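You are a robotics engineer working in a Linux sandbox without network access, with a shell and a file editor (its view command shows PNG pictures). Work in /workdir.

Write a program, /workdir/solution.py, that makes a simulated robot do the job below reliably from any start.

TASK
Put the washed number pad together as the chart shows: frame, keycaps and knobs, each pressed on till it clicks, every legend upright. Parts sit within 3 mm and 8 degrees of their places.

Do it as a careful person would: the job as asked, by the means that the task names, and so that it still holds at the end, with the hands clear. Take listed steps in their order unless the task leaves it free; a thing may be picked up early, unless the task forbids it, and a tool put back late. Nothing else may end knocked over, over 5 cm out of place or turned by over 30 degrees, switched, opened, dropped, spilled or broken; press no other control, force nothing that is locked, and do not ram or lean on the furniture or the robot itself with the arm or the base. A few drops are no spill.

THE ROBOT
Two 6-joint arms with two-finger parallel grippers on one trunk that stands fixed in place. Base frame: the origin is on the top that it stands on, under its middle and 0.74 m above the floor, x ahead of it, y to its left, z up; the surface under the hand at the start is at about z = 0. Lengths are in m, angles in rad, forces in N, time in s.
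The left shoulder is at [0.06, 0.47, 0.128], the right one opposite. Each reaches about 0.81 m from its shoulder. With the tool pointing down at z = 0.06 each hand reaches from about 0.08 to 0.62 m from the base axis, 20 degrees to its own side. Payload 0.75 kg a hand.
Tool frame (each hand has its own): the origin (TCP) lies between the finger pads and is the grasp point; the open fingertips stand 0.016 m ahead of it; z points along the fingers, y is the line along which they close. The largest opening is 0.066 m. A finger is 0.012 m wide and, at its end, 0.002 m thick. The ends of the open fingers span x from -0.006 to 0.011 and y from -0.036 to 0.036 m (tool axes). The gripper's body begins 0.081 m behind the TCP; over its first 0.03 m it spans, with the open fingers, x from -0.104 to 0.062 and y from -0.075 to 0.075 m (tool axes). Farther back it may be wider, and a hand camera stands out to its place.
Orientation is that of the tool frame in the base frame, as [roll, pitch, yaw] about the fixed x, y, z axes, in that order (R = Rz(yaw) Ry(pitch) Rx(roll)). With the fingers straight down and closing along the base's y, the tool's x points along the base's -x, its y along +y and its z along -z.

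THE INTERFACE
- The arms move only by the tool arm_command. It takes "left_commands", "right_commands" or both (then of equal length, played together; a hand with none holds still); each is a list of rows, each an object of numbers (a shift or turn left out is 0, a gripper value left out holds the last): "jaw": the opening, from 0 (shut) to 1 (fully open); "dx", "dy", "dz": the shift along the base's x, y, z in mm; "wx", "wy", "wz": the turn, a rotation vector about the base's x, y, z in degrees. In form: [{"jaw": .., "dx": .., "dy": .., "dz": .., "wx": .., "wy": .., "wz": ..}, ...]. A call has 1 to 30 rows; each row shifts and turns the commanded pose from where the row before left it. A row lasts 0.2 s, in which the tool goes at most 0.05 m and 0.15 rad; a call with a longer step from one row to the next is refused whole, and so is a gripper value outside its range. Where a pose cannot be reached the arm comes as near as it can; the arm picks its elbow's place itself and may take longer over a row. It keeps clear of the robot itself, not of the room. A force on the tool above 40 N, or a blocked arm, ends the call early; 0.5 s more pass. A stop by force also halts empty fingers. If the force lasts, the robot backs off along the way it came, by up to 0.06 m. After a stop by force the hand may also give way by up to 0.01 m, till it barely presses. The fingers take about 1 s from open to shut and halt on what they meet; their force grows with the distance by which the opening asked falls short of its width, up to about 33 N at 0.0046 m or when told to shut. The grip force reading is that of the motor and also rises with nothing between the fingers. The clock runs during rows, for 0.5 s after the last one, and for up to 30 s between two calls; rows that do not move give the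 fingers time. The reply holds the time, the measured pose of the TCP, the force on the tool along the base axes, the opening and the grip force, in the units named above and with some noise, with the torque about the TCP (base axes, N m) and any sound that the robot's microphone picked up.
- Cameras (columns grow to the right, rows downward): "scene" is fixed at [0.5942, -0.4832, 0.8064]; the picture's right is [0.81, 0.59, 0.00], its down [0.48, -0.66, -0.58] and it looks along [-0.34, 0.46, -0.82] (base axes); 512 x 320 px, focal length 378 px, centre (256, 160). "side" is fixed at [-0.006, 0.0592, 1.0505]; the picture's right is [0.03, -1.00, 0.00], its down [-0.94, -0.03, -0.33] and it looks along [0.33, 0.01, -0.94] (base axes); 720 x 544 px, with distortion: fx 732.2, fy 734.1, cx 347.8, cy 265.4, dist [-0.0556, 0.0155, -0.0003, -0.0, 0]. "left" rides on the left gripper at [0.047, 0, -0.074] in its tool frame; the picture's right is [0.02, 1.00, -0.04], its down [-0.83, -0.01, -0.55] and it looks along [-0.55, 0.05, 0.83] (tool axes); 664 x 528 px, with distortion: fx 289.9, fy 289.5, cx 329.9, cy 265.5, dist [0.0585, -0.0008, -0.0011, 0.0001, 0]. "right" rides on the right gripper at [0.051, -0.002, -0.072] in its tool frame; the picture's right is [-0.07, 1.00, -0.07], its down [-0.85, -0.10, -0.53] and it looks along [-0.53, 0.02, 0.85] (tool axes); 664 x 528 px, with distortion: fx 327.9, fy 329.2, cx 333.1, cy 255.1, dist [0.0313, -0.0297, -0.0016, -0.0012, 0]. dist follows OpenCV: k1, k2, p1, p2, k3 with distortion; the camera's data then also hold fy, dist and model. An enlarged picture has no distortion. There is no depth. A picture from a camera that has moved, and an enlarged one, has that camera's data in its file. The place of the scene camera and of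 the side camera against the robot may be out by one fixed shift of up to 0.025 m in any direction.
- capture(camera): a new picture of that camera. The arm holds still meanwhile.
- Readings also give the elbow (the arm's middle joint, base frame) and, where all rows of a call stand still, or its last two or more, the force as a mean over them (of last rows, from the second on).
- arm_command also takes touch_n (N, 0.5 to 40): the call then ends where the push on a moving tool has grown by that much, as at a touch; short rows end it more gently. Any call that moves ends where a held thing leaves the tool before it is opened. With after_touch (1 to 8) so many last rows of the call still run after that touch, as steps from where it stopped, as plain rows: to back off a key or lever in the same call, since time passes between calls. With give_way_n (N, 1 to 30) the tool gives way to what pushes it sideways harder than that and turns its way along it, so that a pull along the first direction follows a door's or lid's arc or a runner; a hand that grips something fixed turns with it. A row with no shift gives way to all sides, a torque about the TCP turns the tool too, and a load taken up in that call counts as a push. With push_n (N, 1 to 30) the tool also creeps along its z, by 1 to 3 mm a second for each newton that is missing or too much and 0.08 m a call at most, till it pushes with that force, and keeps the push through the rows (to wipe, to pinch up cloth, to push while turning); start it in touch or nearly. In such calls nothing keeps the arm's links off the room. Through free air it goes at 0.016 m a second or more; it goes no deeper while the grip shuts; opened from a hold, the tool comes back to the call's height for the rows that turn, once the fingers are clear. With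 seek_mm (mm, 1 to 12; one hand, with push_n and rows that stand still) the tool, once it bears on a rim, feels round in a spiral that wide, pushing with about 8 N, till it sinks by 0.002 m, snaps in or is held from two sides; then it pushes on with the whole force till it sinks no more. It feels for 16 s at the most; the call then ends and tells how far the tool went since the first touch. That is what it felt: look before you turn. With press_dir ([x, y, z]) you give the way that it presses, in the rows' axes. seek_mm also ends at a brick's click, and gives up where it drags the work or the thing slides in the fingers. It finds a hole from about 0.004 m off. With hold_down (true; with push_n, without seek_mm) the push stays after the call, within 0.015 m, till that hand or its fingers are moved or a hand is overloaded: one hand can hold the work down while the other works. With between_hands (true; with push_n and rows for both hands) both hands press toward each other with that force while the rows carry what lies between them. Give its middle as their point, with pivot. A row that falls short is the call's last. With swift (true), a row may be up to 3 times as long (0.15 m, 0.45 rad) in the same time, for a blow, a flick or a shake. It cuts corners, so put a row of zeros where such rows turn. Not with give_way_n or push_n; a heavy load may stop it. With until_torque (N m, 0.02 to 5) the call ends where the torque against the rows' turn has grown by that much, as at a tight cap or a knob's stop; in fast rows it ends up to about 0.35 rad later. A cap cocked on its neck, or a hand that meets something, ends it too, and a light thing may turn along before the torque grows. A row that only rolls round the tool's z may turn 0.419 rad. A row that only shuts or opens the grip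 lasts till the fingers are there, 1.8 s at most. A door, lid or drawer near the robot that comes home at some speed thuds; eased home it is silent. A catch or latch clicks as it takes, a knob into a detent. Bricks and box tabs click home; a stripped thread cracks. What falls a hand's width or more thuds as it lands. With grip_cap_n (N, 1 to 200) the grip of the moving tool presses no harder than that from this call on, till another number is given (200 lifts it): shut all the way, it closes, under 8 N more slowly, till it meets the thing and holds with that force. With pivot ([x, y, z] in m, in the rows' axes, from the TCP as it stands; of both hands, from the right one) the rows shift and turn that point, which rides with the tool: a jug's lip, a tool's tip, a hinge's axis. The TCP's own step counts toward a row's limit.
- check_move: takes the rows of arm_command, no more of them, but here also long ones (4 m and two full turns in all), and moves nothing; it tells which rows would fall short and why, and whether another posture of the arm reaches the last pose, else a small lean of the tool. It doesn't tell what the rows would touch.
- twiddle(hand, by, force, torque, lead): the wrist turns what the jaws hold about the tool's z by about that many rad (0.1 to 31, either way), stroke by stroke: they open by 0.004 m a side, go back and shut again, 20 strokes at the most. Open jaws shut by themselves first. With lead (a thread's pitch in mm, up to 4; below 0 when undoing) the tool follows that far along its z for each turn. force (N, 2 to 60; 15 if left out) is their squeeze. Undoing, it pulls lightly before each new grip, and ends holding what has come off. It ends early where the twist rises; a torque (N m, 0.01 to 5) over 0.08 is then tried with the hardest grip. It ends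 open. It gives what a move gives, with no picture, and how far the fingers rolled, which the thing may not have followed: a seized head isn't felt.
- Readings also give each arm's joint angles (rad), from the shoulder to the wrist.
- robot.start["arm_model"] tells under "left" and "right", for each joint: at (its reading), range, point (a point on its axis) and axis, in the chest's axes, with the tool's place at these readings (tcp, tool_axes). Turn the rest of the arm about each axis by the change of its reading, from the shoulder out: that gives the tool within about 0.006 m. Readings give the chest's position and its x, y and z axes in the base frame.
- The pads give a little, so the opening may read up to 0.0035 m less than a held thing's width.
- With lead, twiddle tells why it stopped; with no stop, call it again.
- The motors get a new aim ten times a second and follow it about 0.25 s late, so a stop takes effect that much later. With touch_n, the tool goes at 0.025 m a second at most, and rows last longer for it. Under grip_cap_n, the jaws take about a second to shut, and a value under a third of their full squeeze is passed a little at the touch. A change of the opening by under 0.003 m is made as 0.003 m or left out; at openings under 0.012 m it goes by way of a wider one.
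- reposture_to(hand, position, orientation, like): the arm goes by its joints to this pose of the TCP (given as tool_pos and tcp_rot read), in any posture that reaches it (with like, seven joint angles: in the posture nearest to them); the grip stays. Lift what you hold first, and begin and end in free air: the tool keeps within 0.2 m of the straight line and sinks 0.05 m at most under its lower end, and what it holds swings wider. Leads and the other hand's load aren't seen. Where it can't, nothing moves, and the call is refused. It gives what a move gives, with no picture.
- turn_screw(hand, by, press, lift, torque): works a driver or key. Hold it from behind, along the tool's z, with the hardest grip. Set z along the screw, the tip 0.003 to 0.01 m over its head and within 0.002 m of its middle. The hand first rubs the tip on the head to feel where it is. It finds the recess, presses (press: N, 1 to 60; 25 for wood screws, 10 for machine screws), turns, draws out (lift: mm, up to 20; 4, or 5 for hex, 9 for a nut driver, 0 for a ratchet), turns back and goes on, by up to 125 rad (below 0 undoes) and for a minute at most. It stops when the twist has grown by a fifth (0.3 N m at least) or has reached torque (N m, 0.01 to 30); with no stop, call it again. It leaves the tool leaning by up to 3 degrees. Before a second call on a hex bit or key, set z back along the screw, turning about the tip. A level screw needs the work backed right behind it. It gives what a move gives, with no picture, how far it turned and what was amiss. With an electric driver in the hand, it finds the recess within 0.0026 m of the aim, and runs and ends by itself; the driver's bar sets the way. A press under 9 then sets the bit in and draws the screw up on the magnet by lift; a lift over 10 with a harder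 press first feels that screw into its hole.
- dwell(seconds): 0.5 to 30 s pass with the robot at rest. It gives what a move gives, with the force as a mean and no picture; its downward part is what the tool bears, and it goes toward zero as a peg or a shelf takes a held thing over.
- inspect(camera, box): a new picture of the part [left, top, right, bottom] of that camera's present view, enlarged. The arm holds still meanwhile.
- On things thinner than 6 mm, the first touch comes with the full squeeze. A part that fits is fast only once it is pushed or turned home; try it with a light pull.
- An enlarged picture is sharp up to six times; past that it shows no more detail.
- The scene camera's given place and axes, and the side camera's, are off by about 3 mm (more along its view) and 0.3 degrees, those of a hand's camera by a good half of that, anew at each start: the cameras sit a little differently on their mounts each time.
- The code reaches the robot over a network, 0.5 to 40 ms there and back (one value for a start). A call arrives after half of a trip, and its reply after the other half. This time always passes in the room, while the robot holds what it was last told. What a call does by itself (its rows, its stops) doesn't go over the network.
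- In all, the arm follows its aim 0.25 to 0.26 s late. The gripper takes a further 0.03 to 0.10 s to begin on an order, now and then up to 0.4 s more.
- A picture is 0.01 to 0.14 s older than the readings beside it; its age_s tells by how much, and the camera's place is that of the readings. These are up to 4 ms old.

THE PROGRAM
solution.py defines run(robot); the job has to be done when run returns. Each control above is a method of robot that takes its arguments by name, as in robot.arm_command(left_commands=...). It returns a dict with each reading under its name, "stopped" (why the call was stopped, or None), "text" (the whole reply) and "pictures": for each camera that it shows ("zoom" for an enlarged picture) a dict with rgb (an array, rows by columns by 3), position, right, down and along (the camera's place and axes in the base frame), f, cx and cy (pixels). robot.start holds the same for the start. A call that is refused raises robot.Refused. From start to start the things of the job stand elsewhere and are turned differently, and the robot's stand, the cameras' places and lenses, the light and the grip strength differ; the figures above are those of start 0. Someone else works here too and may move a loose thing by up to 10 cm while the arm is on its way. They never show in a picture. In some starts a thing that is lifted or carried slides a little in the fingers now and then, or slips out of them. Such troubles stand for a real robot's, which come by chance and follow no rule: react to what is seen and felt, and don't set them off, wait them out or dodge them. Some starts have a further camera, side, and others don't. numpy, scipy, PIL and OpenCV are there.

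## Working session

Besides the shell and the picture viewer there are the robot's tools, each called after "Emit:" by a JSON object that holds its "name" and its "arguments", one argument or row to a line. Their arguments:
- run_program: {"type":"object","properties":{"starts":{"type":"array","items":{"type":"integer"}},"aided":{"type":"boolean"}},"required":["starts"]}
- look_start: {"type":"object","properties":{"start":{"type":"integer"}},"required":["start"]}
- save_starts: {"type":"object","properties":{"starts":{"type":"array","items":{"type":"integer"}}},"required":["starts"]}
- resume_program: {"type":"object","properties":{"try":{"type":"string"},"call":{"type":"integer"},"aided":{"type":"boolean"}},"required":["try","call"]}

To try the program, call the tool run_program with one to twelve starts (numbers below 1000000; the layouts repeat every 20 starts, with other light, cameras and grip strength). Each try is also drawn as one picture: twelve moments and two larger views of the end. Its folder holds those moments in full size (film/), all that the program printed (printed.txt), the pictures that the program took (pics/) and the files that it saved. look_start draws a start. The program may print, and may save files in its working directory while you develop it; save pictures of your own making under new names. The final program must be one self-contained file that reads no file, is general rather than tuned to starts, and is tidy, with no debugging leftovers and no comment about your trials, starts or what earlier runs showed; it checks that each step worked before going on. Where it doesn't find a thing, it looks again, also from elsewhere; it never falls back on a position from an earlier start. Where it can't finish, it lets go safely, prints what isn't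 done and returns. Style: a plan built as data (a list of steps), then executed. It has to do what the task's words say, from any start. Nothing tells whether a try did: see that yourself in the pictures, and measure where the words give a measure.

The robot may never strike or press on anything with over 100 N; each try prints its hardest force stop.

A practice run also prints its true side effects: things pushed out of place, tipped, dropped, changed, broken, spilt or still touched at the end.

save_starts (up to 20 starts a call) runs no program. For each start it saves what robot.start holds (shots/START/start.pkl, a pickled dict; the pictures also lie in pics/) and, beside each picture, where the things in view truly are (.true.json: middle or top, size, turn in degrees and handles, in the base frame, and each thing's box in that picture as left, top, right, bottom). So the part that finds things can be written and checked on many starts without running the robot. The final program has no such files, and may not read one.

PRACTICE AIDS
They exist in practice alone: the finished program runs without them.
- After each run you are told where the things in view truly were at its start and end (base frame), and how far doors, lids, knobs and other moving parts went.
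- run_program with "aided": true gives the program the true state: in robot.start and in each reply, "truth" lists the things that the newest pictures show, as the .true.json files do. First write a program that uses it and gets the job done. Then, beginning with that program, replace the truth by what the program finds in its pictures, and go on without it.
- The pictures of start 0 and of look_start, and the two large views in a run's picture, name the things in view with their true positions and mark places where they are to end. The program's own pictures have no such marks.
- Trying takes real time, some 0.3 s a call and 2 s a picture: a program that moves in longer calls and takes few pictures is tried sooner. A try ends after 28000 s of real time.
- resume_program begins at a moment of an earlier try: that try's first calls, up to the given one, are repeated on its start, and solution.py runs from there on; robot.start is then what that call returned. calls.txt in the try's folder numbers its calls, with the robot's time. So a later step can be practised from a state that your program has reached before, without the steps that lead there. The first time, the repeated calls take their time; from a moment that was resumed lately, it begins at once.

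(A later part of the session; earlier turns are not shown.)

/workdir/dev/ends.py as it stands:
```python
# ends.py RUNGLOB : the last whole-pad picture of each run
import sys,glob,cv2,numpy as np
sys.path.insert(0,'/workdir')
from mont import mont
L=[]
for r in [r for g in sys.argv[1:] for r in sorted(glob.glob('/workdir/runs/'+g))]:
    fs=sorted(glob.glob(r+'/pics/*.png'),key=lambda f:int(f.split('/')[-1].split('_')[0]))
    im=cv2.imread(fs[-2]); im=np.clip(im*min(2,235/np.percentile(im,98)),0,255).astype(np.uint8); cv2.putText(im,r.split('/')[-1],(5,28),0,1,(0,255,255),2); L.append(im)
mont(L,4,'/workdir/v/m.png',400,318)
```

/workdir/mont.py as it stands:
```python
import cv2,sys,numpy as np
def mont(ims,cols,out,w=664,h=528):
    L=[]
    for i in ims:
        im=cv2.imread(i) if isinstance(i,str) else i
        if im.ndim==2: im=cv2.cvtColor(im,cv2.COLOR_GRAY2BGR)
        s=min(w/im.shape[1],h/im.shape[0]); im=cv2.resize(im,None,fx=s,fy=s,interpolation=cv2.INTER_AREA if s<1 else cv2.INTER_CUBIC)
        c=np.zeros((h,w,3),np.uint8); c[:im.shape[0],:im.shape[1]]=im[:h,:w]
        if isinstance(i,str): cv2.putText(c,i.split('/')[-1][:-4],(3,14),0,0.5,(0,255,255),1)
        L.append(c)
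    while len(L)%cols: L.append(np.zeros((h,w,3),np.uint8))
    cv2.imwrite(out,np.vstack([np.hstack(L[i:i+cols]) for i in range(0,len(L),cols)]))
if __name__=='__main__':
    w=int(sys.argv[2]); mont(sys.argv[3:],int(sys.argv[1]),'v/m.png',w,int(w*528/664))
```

Emit:
{"name": "run_program", "arguments": {
  "starts": [84,58,60,67,68,69,70,71]
}}

```text
start 84: the program ran to its end; ended at 1354 s after 1288 calls; force stops 0; side effects: none; picture: runs/039_start84/film.png
truly, at the start (base frame, m): number pad middle [0.198, -0.027, 0.014], turned 105.0 degrees; top frame middle [0.289, 0.126, 0.0], turned -79.0 degrees; num lock keycap middle [0.153, -0.139, 0.002], turned -42.0 degrees; divide keycap middle [0.369, 0.022, 0.002], turned -162.0 degrees; times keycap middle [0.213, 0.346, 0.002], turned 71.0 degrees; minus keycap middle [0.239, 0.295, 0.002], turned -11.0 degrees; seven keycap middle [0.204, -0.318, 0.002], turned -177.0 degrees; eight keycap middle [0.223, -0.263, 0.002], turned -175.0 degrees; nine keycap middle [0.367, -0.111, 0.002], turned -131.0 degrees; plus keycap middle [0.206, -0.405, 0.002], turned 90.0 degrees; four keycap middle [0.303, -0.109, 0.002], turned 173.0 degrees; five keycap middle [0.386, -0.311, 0.002], turned -9.0 degrees; six keycap middle [0.334, -0.129, 0.002], turned 85.0 degrees; one keycap middle [0.094, -0.248, 0.002], turned -166.0 degrees; two keycap middle [0.178, 0.23, 0.002], turned 43.0 degrees; three keycap middle [0.319, 0.039, 0.002], turned 89.0 degrees
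truly, at the end (base frame, m): number pad middle [0.193, -0.029, 0.014], turned 107.0 degrees; top frame middle [0.193, -0.029, 0.02], turned 107.0 degrees; num lock keycap middle [0.178, -0.061, 0.028], turned -73.0 degrees; divide keycap middle [0.173, -0.044, 0.028], turned -72.0 degrees; times keycap middle [0.168, -0.027, 0.028], turned -72.0 degrees; minus keycap middle [0.163, -0.011, 0.028], turned -72.0 degrees; seven keycap middle [0.195, -0.056, 0.028], turned -73.0 degrees; eight keycap middle [0.19, -0.039, 0.028], turned -74.0 degrees; nine keycap middle [0.185, -0.022, 0.028], turned -73.0 degrees; plus keycap middle [0.188, -0.003, 0.028], turned -73.0 degrees; four keycap middle [0.212, -0.051, 0.028], turned -72.0 degrees; five keycap middle [0.207, -0.034, 0.028], turned -72.0 degrees; six keycap middle [0.201, -0.017, 0.028], turned -73.0 degrees; one keycap middle [0.229, -0.045, 0.028], turned -73.0 degrees; two keycap middle [0.223, -0.029, 0.028], turned -73.0 degrees; three keycap middle [0.218, -0.012, 0.028], turned -73.0 degrees
not fast []

start 58: the program ran to its end; ended at 1411 s after 1214 calls; force stops 1, the hardest at 40 N; side effects: none; picture: runs/039_start58/film.png
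truly, at the start (base frame, m): number pad middle [0.263, -0.015, 0.017], turned -88.0 degrees; top frame middle [0.071, 0.159, 0.002], turned 170.0 degrees; num lock keycap middle [0.333, 0.196, 0.004], turned -4.0 degrees; divide keycap middle [0.204, -0.155, 0.004], turned 125.0 degrees; times keycap middle [0.138, 0.048, 0.004], turned 31.0 degrees; minus keycap middle [0.328, 0.074, 0.004], turned 14.0 degrees; seven keycap middle [0.172, -0.195, 0.004], turned -102.0 degrees; eight keycap middle [0.081, 0.026, 0.004], turned -110.0 degrees; nine keycap middle [0.274, -0.196, 0.004], turned -76.0 degrees; plus keycap middle [0.358, -0.072, 0.004], turned 163.0 degrees; four keycap middle [0.031, -0.231, 0.004], turned -168.0 degrees; five keycap middle [0.248, -0.333, 0.004], turned 88.0 degrees; six keycap middle [0.019, 0.277, 0.004], turned 122.0 degrees; one keycap middle [0.332, -0.125, 0.004], turned 126.0 degrees; two keycap middle [0.17, 0.33, 0.004], turned 54.0 degrees; three keycap middle [0.094, -0.16, 0.004], turned 142.0 degrees
truly, at the end (base frame, m): number pad middle [0.261, -0.012, 0.017], turned -88.0 degrees; top frame middle [0.261, -0.012, 0.023], turned -88.0 degrees; num lock keycap middle [0.285, 0.017, 0.031], turned 91.0 degrees; divide keycap middle [0.286, -0.002, 0.031], turned 92.0 degrees; times keycap middle [0.286, -0.02, 0.031], turned 91.0 degrees; minus keycap middle [0.287, -0.039, 0.031], turned 91.0 degrees; seven keycap middle [0.266, 0.016, 0.031], turned 91.0 degrees; eight keycap middle [0.267, -0.002, 0.031], turned 91.0 degrees; nine keycap middle [0.268, -0.021, 0.031], turned 92.0 degrees; plus keycap middle [0.259, -0.04, 0.031], turned 91.0 degrees; four keycap middle [0.248, 0.016, 0.031], turned 92.0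 degrees; five keycap middle [0.248, -0.003, 0.031], turned 92.0 degrees; six keycap middle [0.249, -0.021, 0.031], turned 91.0 degrees; one keycap middle [0.229, 0.015, 0.031], turned 92.0 degrees; two keycap middle [0.23, -0.003, 0.031], turned 92.0 degrees; three keycap middle [0.23, -0.022, 0.031], turned 92.0 degrees
not fast []

start 60: the program ran to its end; ended at 1552 s after 1315 calls; force stops 0; side effects: none; picture: runs/039_start60/film.png
truly, at the start (base frame, m): number pad middle [0.43, 0.009, 0.019], turned -7.0 degrees; top frame middle [0.482, 0.345, 0.004], turned -153.0 degrees; num lock keycap middle [0.47, -0.195, 0.006], turned -10.0 degrees; divide keycap middle [0.313, 0.26, 0.006], turned 16.0 degrees; times keycap middle [0.332, -0.15, 0.006], turned -154.0 degrees; minus keycap middle [0.211, -0.18, 0.006], turned 72.0 degrees; seven keycap middle [0.422, -0.269, 0.006], turned -101.0 degrees; eight keycap middle [0.274, -0.046, 0.006], turned 155.0 degrees; nine keycap middle [0.323, 0.206, 0.006], turned 76.0 degrees; plus keycap middle [0.432, -0.133, 0.006], turned -164.0 degrees; four keycap middle [0.135, 0.372, 0.006], turned -36.0 degrees; five keycap middle [0.426, -0.311, 0.006], turned 9.0 degrees; six keycap middle [0.099, -0.069, 0.006], turned 157.0 degrees; one keycap middle [0.16, -0.241, 0.006], turned -111.0 degrees; two keycap middle [0.273, 0.105, 0.006], turned -130.0 degrees; three keycap middle [0.316, 0.139, 0.006], turned 134.0 degrees
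truly, at the end (base frame, m): number pad middle [0.421, 0.012, 0.019], turned -7.0 degrees; top frame middle [0.421, 0.012, 0.026], turned -7.0 degrees; num lock keycap middle [0.396, 0.041, 0.034], turned 174.0 degrees; divide keycap middle [0.414, 0.039, 0.034], turned 173.0 degrees; times keycap middle [0.433, 0.037, 0.034], turned 173.0 degrees; minus keycap middle [0.452, 0.035, 0.034], turned 173.0 degrees; seven keycap middle [0.393, 0.023, 0.034], turned 173.0 degrees; eight keycap middle [0.412, 0.02, 0.034], turned 173.0 degrees; nine keycap middle [0.431, 0.018, 0.034], turned 173.0 degrees; plus keycap middle [0.448, 0.007, 0.034], turned 173.0 degrees; four keycap middle [0.391, 0.004, 0.034], turned 173.0 degrees; five keycap middle [0.41, 0.002, 0.034], turned 173.0 degrees; six keycap middle [0.428, -0.001, 0.034], turned 173.0 degrees; one keycap middle [0.389, -0.015, 0.034], turned 173.0 degrees; two keycap middle [0.408, -0.017, 0.034], turned 173.0 degrees; three keycap middle [0.426, -0.019, 0.034], turned 173.0 degrees
not fast []

start 67: the program ran to its end; ended at 1565 s after 1338 calls; force stops 0; side effects: none; picture: runs/039_start67/film.png
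truly, at the start (base frame, m): number pad middle [0.345, -0.089, 0.012], turned -100.0 degrees; top frame middle [0.384, 0.082, -0.003], turned -80.0 degrees; num lock keycap middle [0.456, -0.188, -0.001], turned 97.0 degrees; divide keycap middle [0.185, 0.196, -0.001], turned -27.0 degrees; times keycap middle [0.285, -0.378, -0.001], turned 165.0 degrees; minus keycap middle [0.252, 0.209, -0.001], turned -13.0 degrees; seven keycap middle [0.187, -0.2, -0.001], turned -86.0 degrees; eight keycap middle [0.483, -0.066, -0.001], turned -66.0 degrees; nine keycap middle [0.33, 0.235, -0.001], turned -107.0 degrees; plus keycap middle [0.471, -0.431, -0.001], turned -106.0 degrees; four keycap middle [0.307, -0.255, -0.001], turned 22.0 degrees; five keycap middle [0.103, -0.029, -0.001], turned 154.0 degrees; six keycap middle [0.415, -0.184, -0.001], turned 107.0 degrees; one keycap middle [0.185, -0.314, -0.001], turned 87.0 degrees; two keycap middle [0.237, -0.092, -0.001], turned -18.0 degrees; three keycap middle [0.162, -0.113, -0.001], turned 35.0 degrees
truly, at the end (base frame, m): number pad middle [0.347, -0.082, 0.012], turned -95.0 degrees; top frame middle [0.347, -0.082, 0.018], turned -95.0 degrees; num lock keycap middle [0.375, -0.057, 0.027], turned 85.0 degrees; divide keycap middle [0.373, -0.075, 0.027], turned 86.0 degrees; times keycap middle [0.372, -0.093, 0.027], turned 85.0 degrees; minus keycap middle [0.37, -0.112, 0.027], turned 85.0 degrees; seven keycap middle [0.356, -0.055, 0.027], turned 85.0 degrees; eight keycap middle [0.355, -0.074, 0.027], turned 85.0 degrees; nine keycap middle [0.353, -0.092, 0.027], turned 85.0 degrees; plus keycap middle [0.343, -0.109, 0.027], turned 85.0 degrees; four keycap middle [0.338, -0.054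, 0.027], turned 85.0 degrees; five keycap middle [0.337, -0.072, 0.027], turned 85.0 degrees; six keycap middle [0.335, -0.09, 0.027], turned 85.0 degrees; one keycap middle [0.32, -0.052, 0.027], turned 85.0 degrees; two keycap middle [0.318, -0.07, 0.027], turned 86.0 degrees; three keycap middle [0.317, -0.089, 0.027], turned 85.0 degrees
not fast []

start 68: the program ran to its end; ended at 1317 s after 1050 calls; force stops 0; side effects: none; picture: runs/039_start68/film.png
truly, at the start (base frame, m): number pad middle [0.335, -0.024, 0.014], turned 180.0 degrees; top frame middle [0.321, 0.147, -0.001], turned 131.0 degrees; num lock keycap middle [0.428, 0.023, 0.001], turned -98.0 degrees; divide keycap middle [0.266, 0.264, 0.001], turned 157.0 degrees; times keycap middle [0.404, -0.131, 0.001], turned -11.0 degrees; minus keycap middle [0.334, 0.346, 0.001], turned 108.0 degrees; seven keycap middle [0.233, -0.077, 0.001], turned -90.0 degrees; eight keycap middle [0.365, -0.3, 0.001], turned -4.0 degrees; nine keycap middle [0.393, 0.275, 0.001], turned 77.0 degrees; plus keycap middle [0.445, -0.402, 0.001], turned 62.0 degrees; four keycap middle [0.264, -0.17, 0.001], turned -49.0 degrees; five keycap middle [0.427, -0.084, 0.001], turned -135.0 degrees; six keycap middle [0.374, -0.225, 0.001], turned -104.0 degrees; one keycap middle [0.495, -0.257, 0.001], turned -44.0 degrees; two keycap middle [0.237, -0.013, 0.001], turned 100.0 degrees; three keycap middle [0.544, -0.168, 0.001], turned 82.0 degrees
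truly, at the end (base frame, m): number pad middle [0.338, -0.029, 0.014], turned -179.0 degrees; top frame middle [0.338, -0.029, 0.02], turned -179.0 degrees; num lock keycap middle [0.366, -0.054, 0.028], turned 1.0 degrees; divide keycap middle [0.348, -0.054, 0.028], turned 0.0 degrees; times keycap middle [0.329, -0.054, 0.028], turned 1.0 degrees; minus keycap middle [0.311, -0.055, 0.028], turned 1.0 degrees; seven keycap middle [0.366, -0.036, 0.028], turned 1.0 degrees; eight keycap middle [0.347, -0.036, 0.028], turned 1.0 degrees; nine keycap middle [0.329, -0.036, 0.028], turned 1.0 degrees; plus keycap middle [0.311, -0.027, 0.028], turned 3.0 degrees; four keycap middle [0.365, -0.018, 0.028], turned 1.0 degrees; five keycap middle [0.347, -0.018, 0.028], turned 0.0 degrees; six keycap middle [0.329, -0.018, 0.028], turned 1.0 degrees; one keycap middle [0.365, 0.001, 0.028], turned 0.0 degrees; two keycap middle [0.347, 0.0, 0.028], turned 1.0 degrees; three keycap middle [0.329, 0.0, 0.028], turned 0.0 degrees
not fast []

start 69: the program ran to its end; ended at 1580 s after 1229 calls; force stops 8, the hardest at 40 N; side effects: none; picture: runs/039_start69/film.png
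truly, at the start (base frame, m): number pad middle [0.371, 0.005, 0.01], turned 108.0 degrees; top frame middle [0.432, 0.26, -0.005], turned 100.0 degrees; num lock keycap middle [0.37, 0.141, -0.003], turned -107.0 degrees; divide keycap middle [0.202, 0.321, -0.003], turned -126.0 degrees; times keycap middle [0.222, -0.052, -0.003], turned 4.0 degrees; minus keycap middle [0.325, 0.299, -0.003], turned 76.0 degrees; seven keycap middle [0.198, 0.148, -0.003], turned 122.0 degrees; eight keycap middle [0.505, -0.125, -0.003], turned -77.0 degrees; nine keycap middle [0.288, 0.151, -0.003], turned 48.0 degrees; plus keycap middle [0.236, -0.206, -0.003], turned -59.0 degrees; four keycap middle [0.207, -0.315, -0.003], turned 127.0 degrees; five keycap middle [0.396, -0.125, -0.003], turned 20.0 degrees; six keycap middle [0.479, -0.307, -0.003], turned 85.0 degrees; one keycap middle [0.395, -0.082, -0.003], turned -65.0 degrees; two keycap middle [0.504, 0.155, -0.003], turned 90.0 degrees; three keycap middle [0.444, 0.113, -0.003], turned 52.0 degrees
truly, at the end (base frame, m): number pad middle [0.375, -0.006, 0.01], turned 108.0 degrees; top frame middle [0.375, -0.006, 0.017], turned 108.0 degrees; num lock keycap middle [0.359, -0.04, 0.025], turned -73.0 degrees; divide keycap middle [0.353, -0.022, 0.025], turned -72.0 degrees; times keycap middle [0.348, -0.004, 0.025], turned -73.0 degrees; minus keycap middle [0.342, 0.013, 0.025], turned -72.0 degrees; seven keycap middle [0.377, -0.034, 0.025], turned -73.0 degrees; eight keycap middle [0.371, -0.016, 0.025], turned -72.0 degrees; nine keycap middle [0.365, 0.001, 0.025], turned -72.0 degrees; plus keycap middle [0.369, 0.022, 0.025], turned -73.0 degrees; four keycap middle [0.394, -0.028, 0.025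], turned -73.0 degrees; five keycap middle [0.389, -0.011, 0.025], turned -72.0 degrees; six keycap middle [0.383, 0.007, 0.025], turned -73.0 degrees; one keycap middle [0.412, -0.023, 0.025], turned -72.0 degrees; two keycap middle [0.406, -0.005, 0.025], turned -72.0 degrees; three keycap middle [0.401, 0.012, 0.025], turned -72.0 degrees
not fast []

start 70: the program ran to its end; ended at 1489 s after 1630 calls; force stops 1, the hardest at 40 N; side effects: none; picture: runs/039_start70/film.png
truly, at the start (base frame, m): number pad middle [0.304, -0.05, 0.017], turned -92.0 degrees; top frame middle [0.333, 0.098, 0.002], turned -161.0 degrees; num lock keycap middle [0.174, -0.326, 0.004], turned -9.0 degrees; divide keycap middle [0.339, -0.402, 0.004], turned -58.0 degrees; times keycap middle [0.162, 0.163, 0.004], turned 14.0 degrees; minus keycap middle [0.184, -0.124, 0.004], turned 90.0 degrees; seven keycap middle [0.233, -0.416, 0.004], turned 25.0 degrees; eight keycap middle [0.456, -0.413, 0.004], turned 78.0 degrees; nine keycap middle [0.331, -0.209, 0.004], turned 127.0 degrees; plus keycap middle [0.181, 0.341, 0.004], turned 53.0 degrees; four keycap middle [0.265, -0.125, 0.004], turned -37.0 degrees; five keycap middle [0.229, 0.03, 0.004], turned -150.0 degrees; six keycap middle [0.12, 0.259, 0.004], turned 70.0 degrees; one keycap middle [0.094, -0.129, 0.004], turned -57.0 degrees; two keycap middle [0.154, 0.023, 0.004], turned 36.0 degrees; three keycap middle [0.173, 0.209, 0.004], turned -112.0 degrees
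truly, at the end (base frame, m): number pad middle [0.303, -0.044, 0.017], turned -92.0 degrees; top frame middle [0.303, -0.044, 0.023], turned -92.0 degrees; num lock keycap middle [0.328, -0.018, 0.031], turned 88.0 degrees; divide keycap middle [0.328, -0.036, 0.031], turned 87.0 degrees; times keycap middle [0.327, -0.054, 0.031], turned 88.0 degrees; minus keycap middle [0.327, -0.072, 0.031], turned 88.0 degrees; seven keycap middle [0.31, -0.017, 0.031], turned 89.0 degrees; eight keycap middle [0.31, -0.035, 0.031], turned 88.0 degrees; nine keycap middle [0.309, -0.053, 0.031], turned 89.0 degrees; plus keycap middle [0.299, -0.071, 0.031], turned 88.0 degrees; four keycap middle [0.292, -0.017, 0.031], turned 88.0 degrees; five keycap middle [0.291, -0.035, 0.031], turned 88.0 degrees; six keycap middle [0.291, -0.053, 0.031], turned 88.0 degrees; one keycap middle [0.274, -0.016, 0.031], turned 88.0 degrees; two keycap middle [0.273, -0.034, 0.031], turned 89.0 degrees; three keycap middle [0.273, -0.052, 0.031], turned 88.0 degrees
not fast []

start 71: the program ran to its end; ended at 1482 s after 1207 calls; force stops 1, the hardest at 40 N; side effects: none; picture: runs/039_start71/film.png
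truly, at the start (base frame, m): number pad middle [0.333, -0.008, 0.008], turned -94.0 degrees; top frame middle [0.376, 0.134, -0.006], turned 44.0 degrees; num lock keycap middle [0.409, -0.368, -0.004], turned 5.0 degrees; divide keycap middle [0.287, -0.151, -0.004], turned -49.0 degrees; times keycap middle [0.44, -0.137, -0.004], turned 97.0 degrees; minus keycap middle [0.299, 0.3, -0.004], turned -78.0 degrees; seven keycap middle [0.169, -0.023, -0.004], turned -88.0 degrees; eight keycap middle [0.153, 0.259, -0.004], turned 171.0 degrees; nine keycap middle [0.328, -0.117, -0.004], turned -37.0 degrees; plus keycap middle [0.354, -0.338, -0.004], turned 6.0 degrees; four keycap middle [0.343, -0.222, -0.004], turned -75.0 degrees; five keycap middle [0.373, -0.164, -0.004], turned 19.0 degrees; six keycap middle [0.262, -0.337, -0.004], turned -97.0 degrees; one keycap middle [0.239, -0.13, -0.004], turned 34.0 degrees; two keycap middle [0.483, -0.185, -0.004], turned 17.0 degrees; three keycap middle [0.048, -0.186, -0.004], turned 145.0 degrees
truly, at the end (base frame, m): number pad middle [0.334, 0.001, 0.008], turned -95.0 degrees; top frame middle [0.334, 0.001, 0.014], turned -95.0 degrees; num lock keycap middle [0.36, 0.025, 0.022], turned 85.0 degrees; divide keycap middle [0.359, 0.007, 0.022], turned 85.0 degrees; times keycap middle [0.357, -0.01, 0.022], turned 85.0 degrees; minus keycap middle [0.356, -0.028, 0.022], turned 85.0 degrees; seven keycap middle [0.343, 0.026, 0.022], turned 85.0 degrees; eight keycap middle [0.341, 0.009, 0.022], turned 85.0 degrees; nine keycap middle [0.34, -0.009, 0.022], turned 85.0 degrees; plus keycap middle [0.329, -0.025, 0.022], turned 85.0 degrees; four keycap middle [0.325, 0.028, 0.022], turned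 85.0 degrees; five keycap middle [0.323, 0.01, 0.022], turned 85.0 degrees; six keycap middle [0.322, -0.007, 0.022], turned 85.0 degrees; one keycap middle [0.307, 0.029, 0.022], turned 85.0 degrees; two keycap middle [0.306, 0.012, 0.022], turned 85.0 degrees; three keycap middle [0.304, -0.006, 0.022], turned 85.0 degrees
not fast []
```

```bash
cd /workdir/dev; for r in ../runs/039_*; do echo "== $r"; grep -n '!!\|pop\|left the tool\|thud\|stock missing \[.[^ ]\|Error' $r/notes.txt | cut -c1-100; done; grep -B1 -A1 "arm_command force\|force limit\|above 40" ../runs/039_start69/notes.txt | cut -c1-130 | head -24; python3 ends.py '039_*'
```

```text
== ../runs/039_start58
754:[1214] !! The number pad is together.
== ../runs/039_start60
862:[1315] !! The number pad is together.
== ../runs/039_start67
324:[672] !! 6 isn't where it was
365:[797] !! 6 doesn't click in this grip
802:[1338] !! The number pad is together.
== ../runs/039_start68
694:[1050] !! The number pad is together.
== ../runs/039_start69
179:[382] !! the right arm stopped: out of reach
486:[782] !! 0 doesn't click in this grip
615:[976] !! + doesn't click in this grip
836:[1229] !! The number pad is together.
== ../runs/039_start70
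577:[904] !! 0 isn't in the hand as it should be
1171:[1630] !! The number pad is together.
== ../runs/039_start71
126:[320] !! 7 isn't where it was
417:[747]    arm_command stopped in row 5 (right hand): the held thing left the tool; the commanded 
418:[747] !! the right arm stopped: stopped in row 5 (right hand): the held thing left the tool; the
745:[1207] !! The number pad is together.
== ../runs/039_start84
750:[1288] !! The number pad is together.
```

View /workdir/v/m.png

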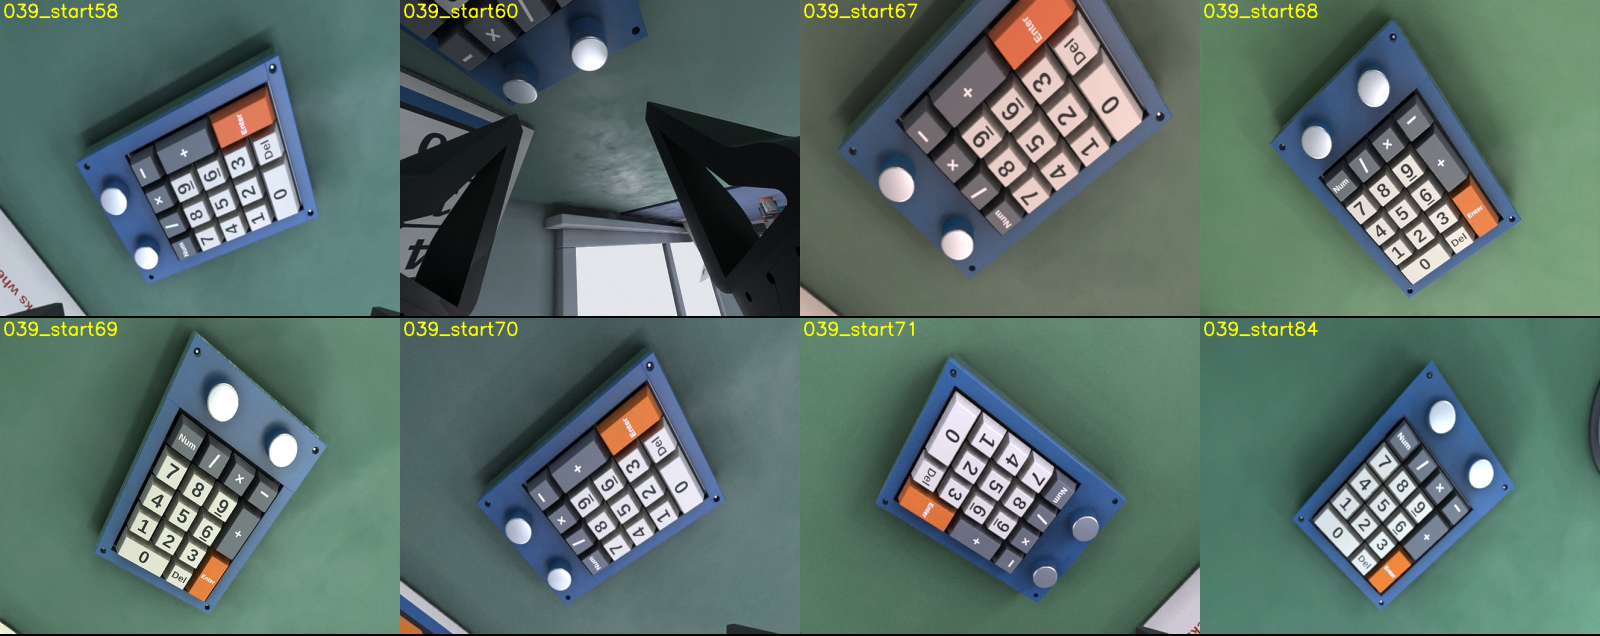

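```bash
cd /workdir/dev; grep -B1 -A1 "arm_command stopped" ../runs/039_start69/notes.txt | cut -c1-140 | head -34; sed -n 170,180p ../runs/039_start69/notes.txt | cut -c1-200; sed -n 570,578p ../runs/039_start70/notes.txt | cut -c1-130
```

```text
[372]     bear 24 [-0.0 -0.1 0.9] F [-5.0 -0.3 23.4]
[373]    arm_command stopped in row 4 (right hand): the force on the tool passed its limit at 40 N (the readings are from after the stop); t
[373]     pressed [-0.4 0.0 -1.0] F [-14.1 -0.1 -2.6] drift [0.0 0.3 -0.6 0.1 0.6 0.1]
--
[436]     bear 19 [-0.1 0.2 0.7] F [-17.4 1.2 19.9]
[437]    arm_command stopped in row 4 (left hand): the force on the tool passed its limit at 40 N (the readings are from after the stop); th
[437]     pressed [-0.1 0.1 0.5] F [10.7 -1.0 5.1] drift [0.0 -0.0 0.2 -0.1 -0.4 -0.2]
--
[456]     bear 19 [-0.0 -0.2 1.0] F [-12.8 0.8 20.9]
[457]    arm_command stopped in row 4 (left hand): the force on the tool passed its limit at 40 N (the readings are from after the stop); th
[457]     pressed [-0.3 -0.4 -1.7] F [-5.4 -0.1 2.0] drift [0.2 0.3 -0.2 -0.2 0.1 -0.1]
--
[756]     bear 24 [-0.1 -0.0 -0.5] F [13.4 0.6 30.8]
[757]    arm_command stopped in row 3 (left hand): the force on the tool passed its limit at 40 N (the readings are from after the stop); th
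[757]     pressed [0.1 0.1 -0.3] F [-14.4 -0.1 -2.1] drift [0.0 0.1 0.0 -0.1 0.1 0.1]
--
[777]     bear 19 [-0.3 -0.1 0.3] F [4.2 1.1 19.7]
[778]    arm_command stopped in row 4 (left hand): the force on the tool passed its limit at 40 N (the readings are from after the stop); th
[778]     pressed [-0.2 -0.0 0.2] F [-13.6 0.6 -1.1] drift [0.1 -0.3 0.3 -0.3 -0.1 0.2]
--
[867]     bear 24 [0.0 0.1 -0.3] F [-0.4 0.8 27.2]
[868]    arm_command stopped in row 3 (left hand): the force on the tool passed its limit at 40 N (the readings are from after the stop); th
[868]     pressed [0.1 0.3 -1.0] F [8.7 1.6 4.4] drift [-0.1 0.1 0.1 -0.1 -0.3 0.2]
--
[951]     bear 19 [0.1 -0.3 0.6] F [13.9 -0.6 25.9]
[952]    arm_command stopped in row 4 (right hand): the force on the tool passed its limit at 40 N (the readings are from after the stop); t
[952]     pressed [0.2 -0.1 0.6] F [7.4 -0.3 5.3] drift [-0.1 0.6 -0.2 0.2 0.3 -0.1]
--
[971]     bear 24 [0.1 -0.1 -0.1] F [11.6 -1.2 26.4]
[972]    arm_command stopped in row 4 (right hand): the force on the tool passed its limit at 40 N (the readings are from after the stop); t
[972]     pressed [0.2 0.2 -0.2] F [6.7 -0.5 5.3] drift [0.2 0.6 -0.7 -0.1 0.8 0.2]
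[371]     bear 19 [0.1 -0.1 1.0] F [-17.5 -0.5 17.8]
[372]     bear 24 [-0.0 -0.1 0.9] F [-5.0 -0.3 23.4]
[373]    arm_command stopped in row 4 (right hand): the force on the tool passed its limit at 40 N (the readings are from after the stop); the commanded pose is now the measured one ['heard: snap', 's
[373]     pressed [-0.4 0.0 -1.0] F [-14.1 -0.1 -2.6] drift [0.0 0.3 -0.6 0.1 0.6 0.1]
[375]     settle [0.0 0.0 3.2] -> [-0.8 -0.1 -0.5] [0.6 -0.5 -0.0] 2
[376]    see True [0.1 -0.0 -0.3 0.1 0.3 -0.4] share 1.00
[376]    held [0.0 1.7 4.3] roll 4.83
[377]     gap 18.80 19.20
[382]    arm_command None ['right hand out of reach, approached as far as the arm can: row 3 (row 3: the arm is stretched; short by 0.011 m and 0.017 rad)']
[382] !! the right arm stopped: out of reach
[386] ===== 9 t 79.64
[889]    check_move None ["left hand would fall short: row 16 (row 16: the arm would meet the robot's body; short by 0.007 m and 0
[890]    check_move None ["left hand would fall short: row 17 (row 17: the arm would meet the robot's body; short by 0.008 m and 0
[891] choose left at [66.3 346.3 -3.8] pt [0.0 0.0 6.5] lean 35 cost 3.40 inf [100.0 280.0]
[895]    see True [-3.3 -1.8 1.4 -0.3 -0.1 0.5] share 1.00
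[901]     settle [-0.5 -0.3 -0.9] -> [0.0 -0.1 -0.4] [-0.3 0.1 0.0] 2
[903]     gap 0.00 14.70
[904]    see False [0.0 0.0 0.0 0.0 0.0 0.0] share 0.36
[904] !! 0 isn't in the hand as it should be
[917]     bear 2 [1.1 0.8 0.9] F [4.9 -4.4 13.0]
```

```bash
cd /workdir; cat src/[a-y]*_*.py > solution.py; python3 -m py_compile solution.py && wc -l solution.py; awk 'length>120' solution.py | wc -l; grep -n -i "trial\|debug\|truth\"\|open(\|pickle\|start [0-9]\|TODO\|note(" solution.py; grep -n "print(" solution.py; cp solution.py dev/final_v10.py; md5sum solution.py
```

```text
1921 solution.py
0
1859:                print(setback)
1894:                print(setback)
1896:        print("Not done: " + ", ".join(undone) if undone else "The number pad is together.")
1919:        print(setback)
3bebbf572e14d907961a5de40b2316bf  solution.py
```

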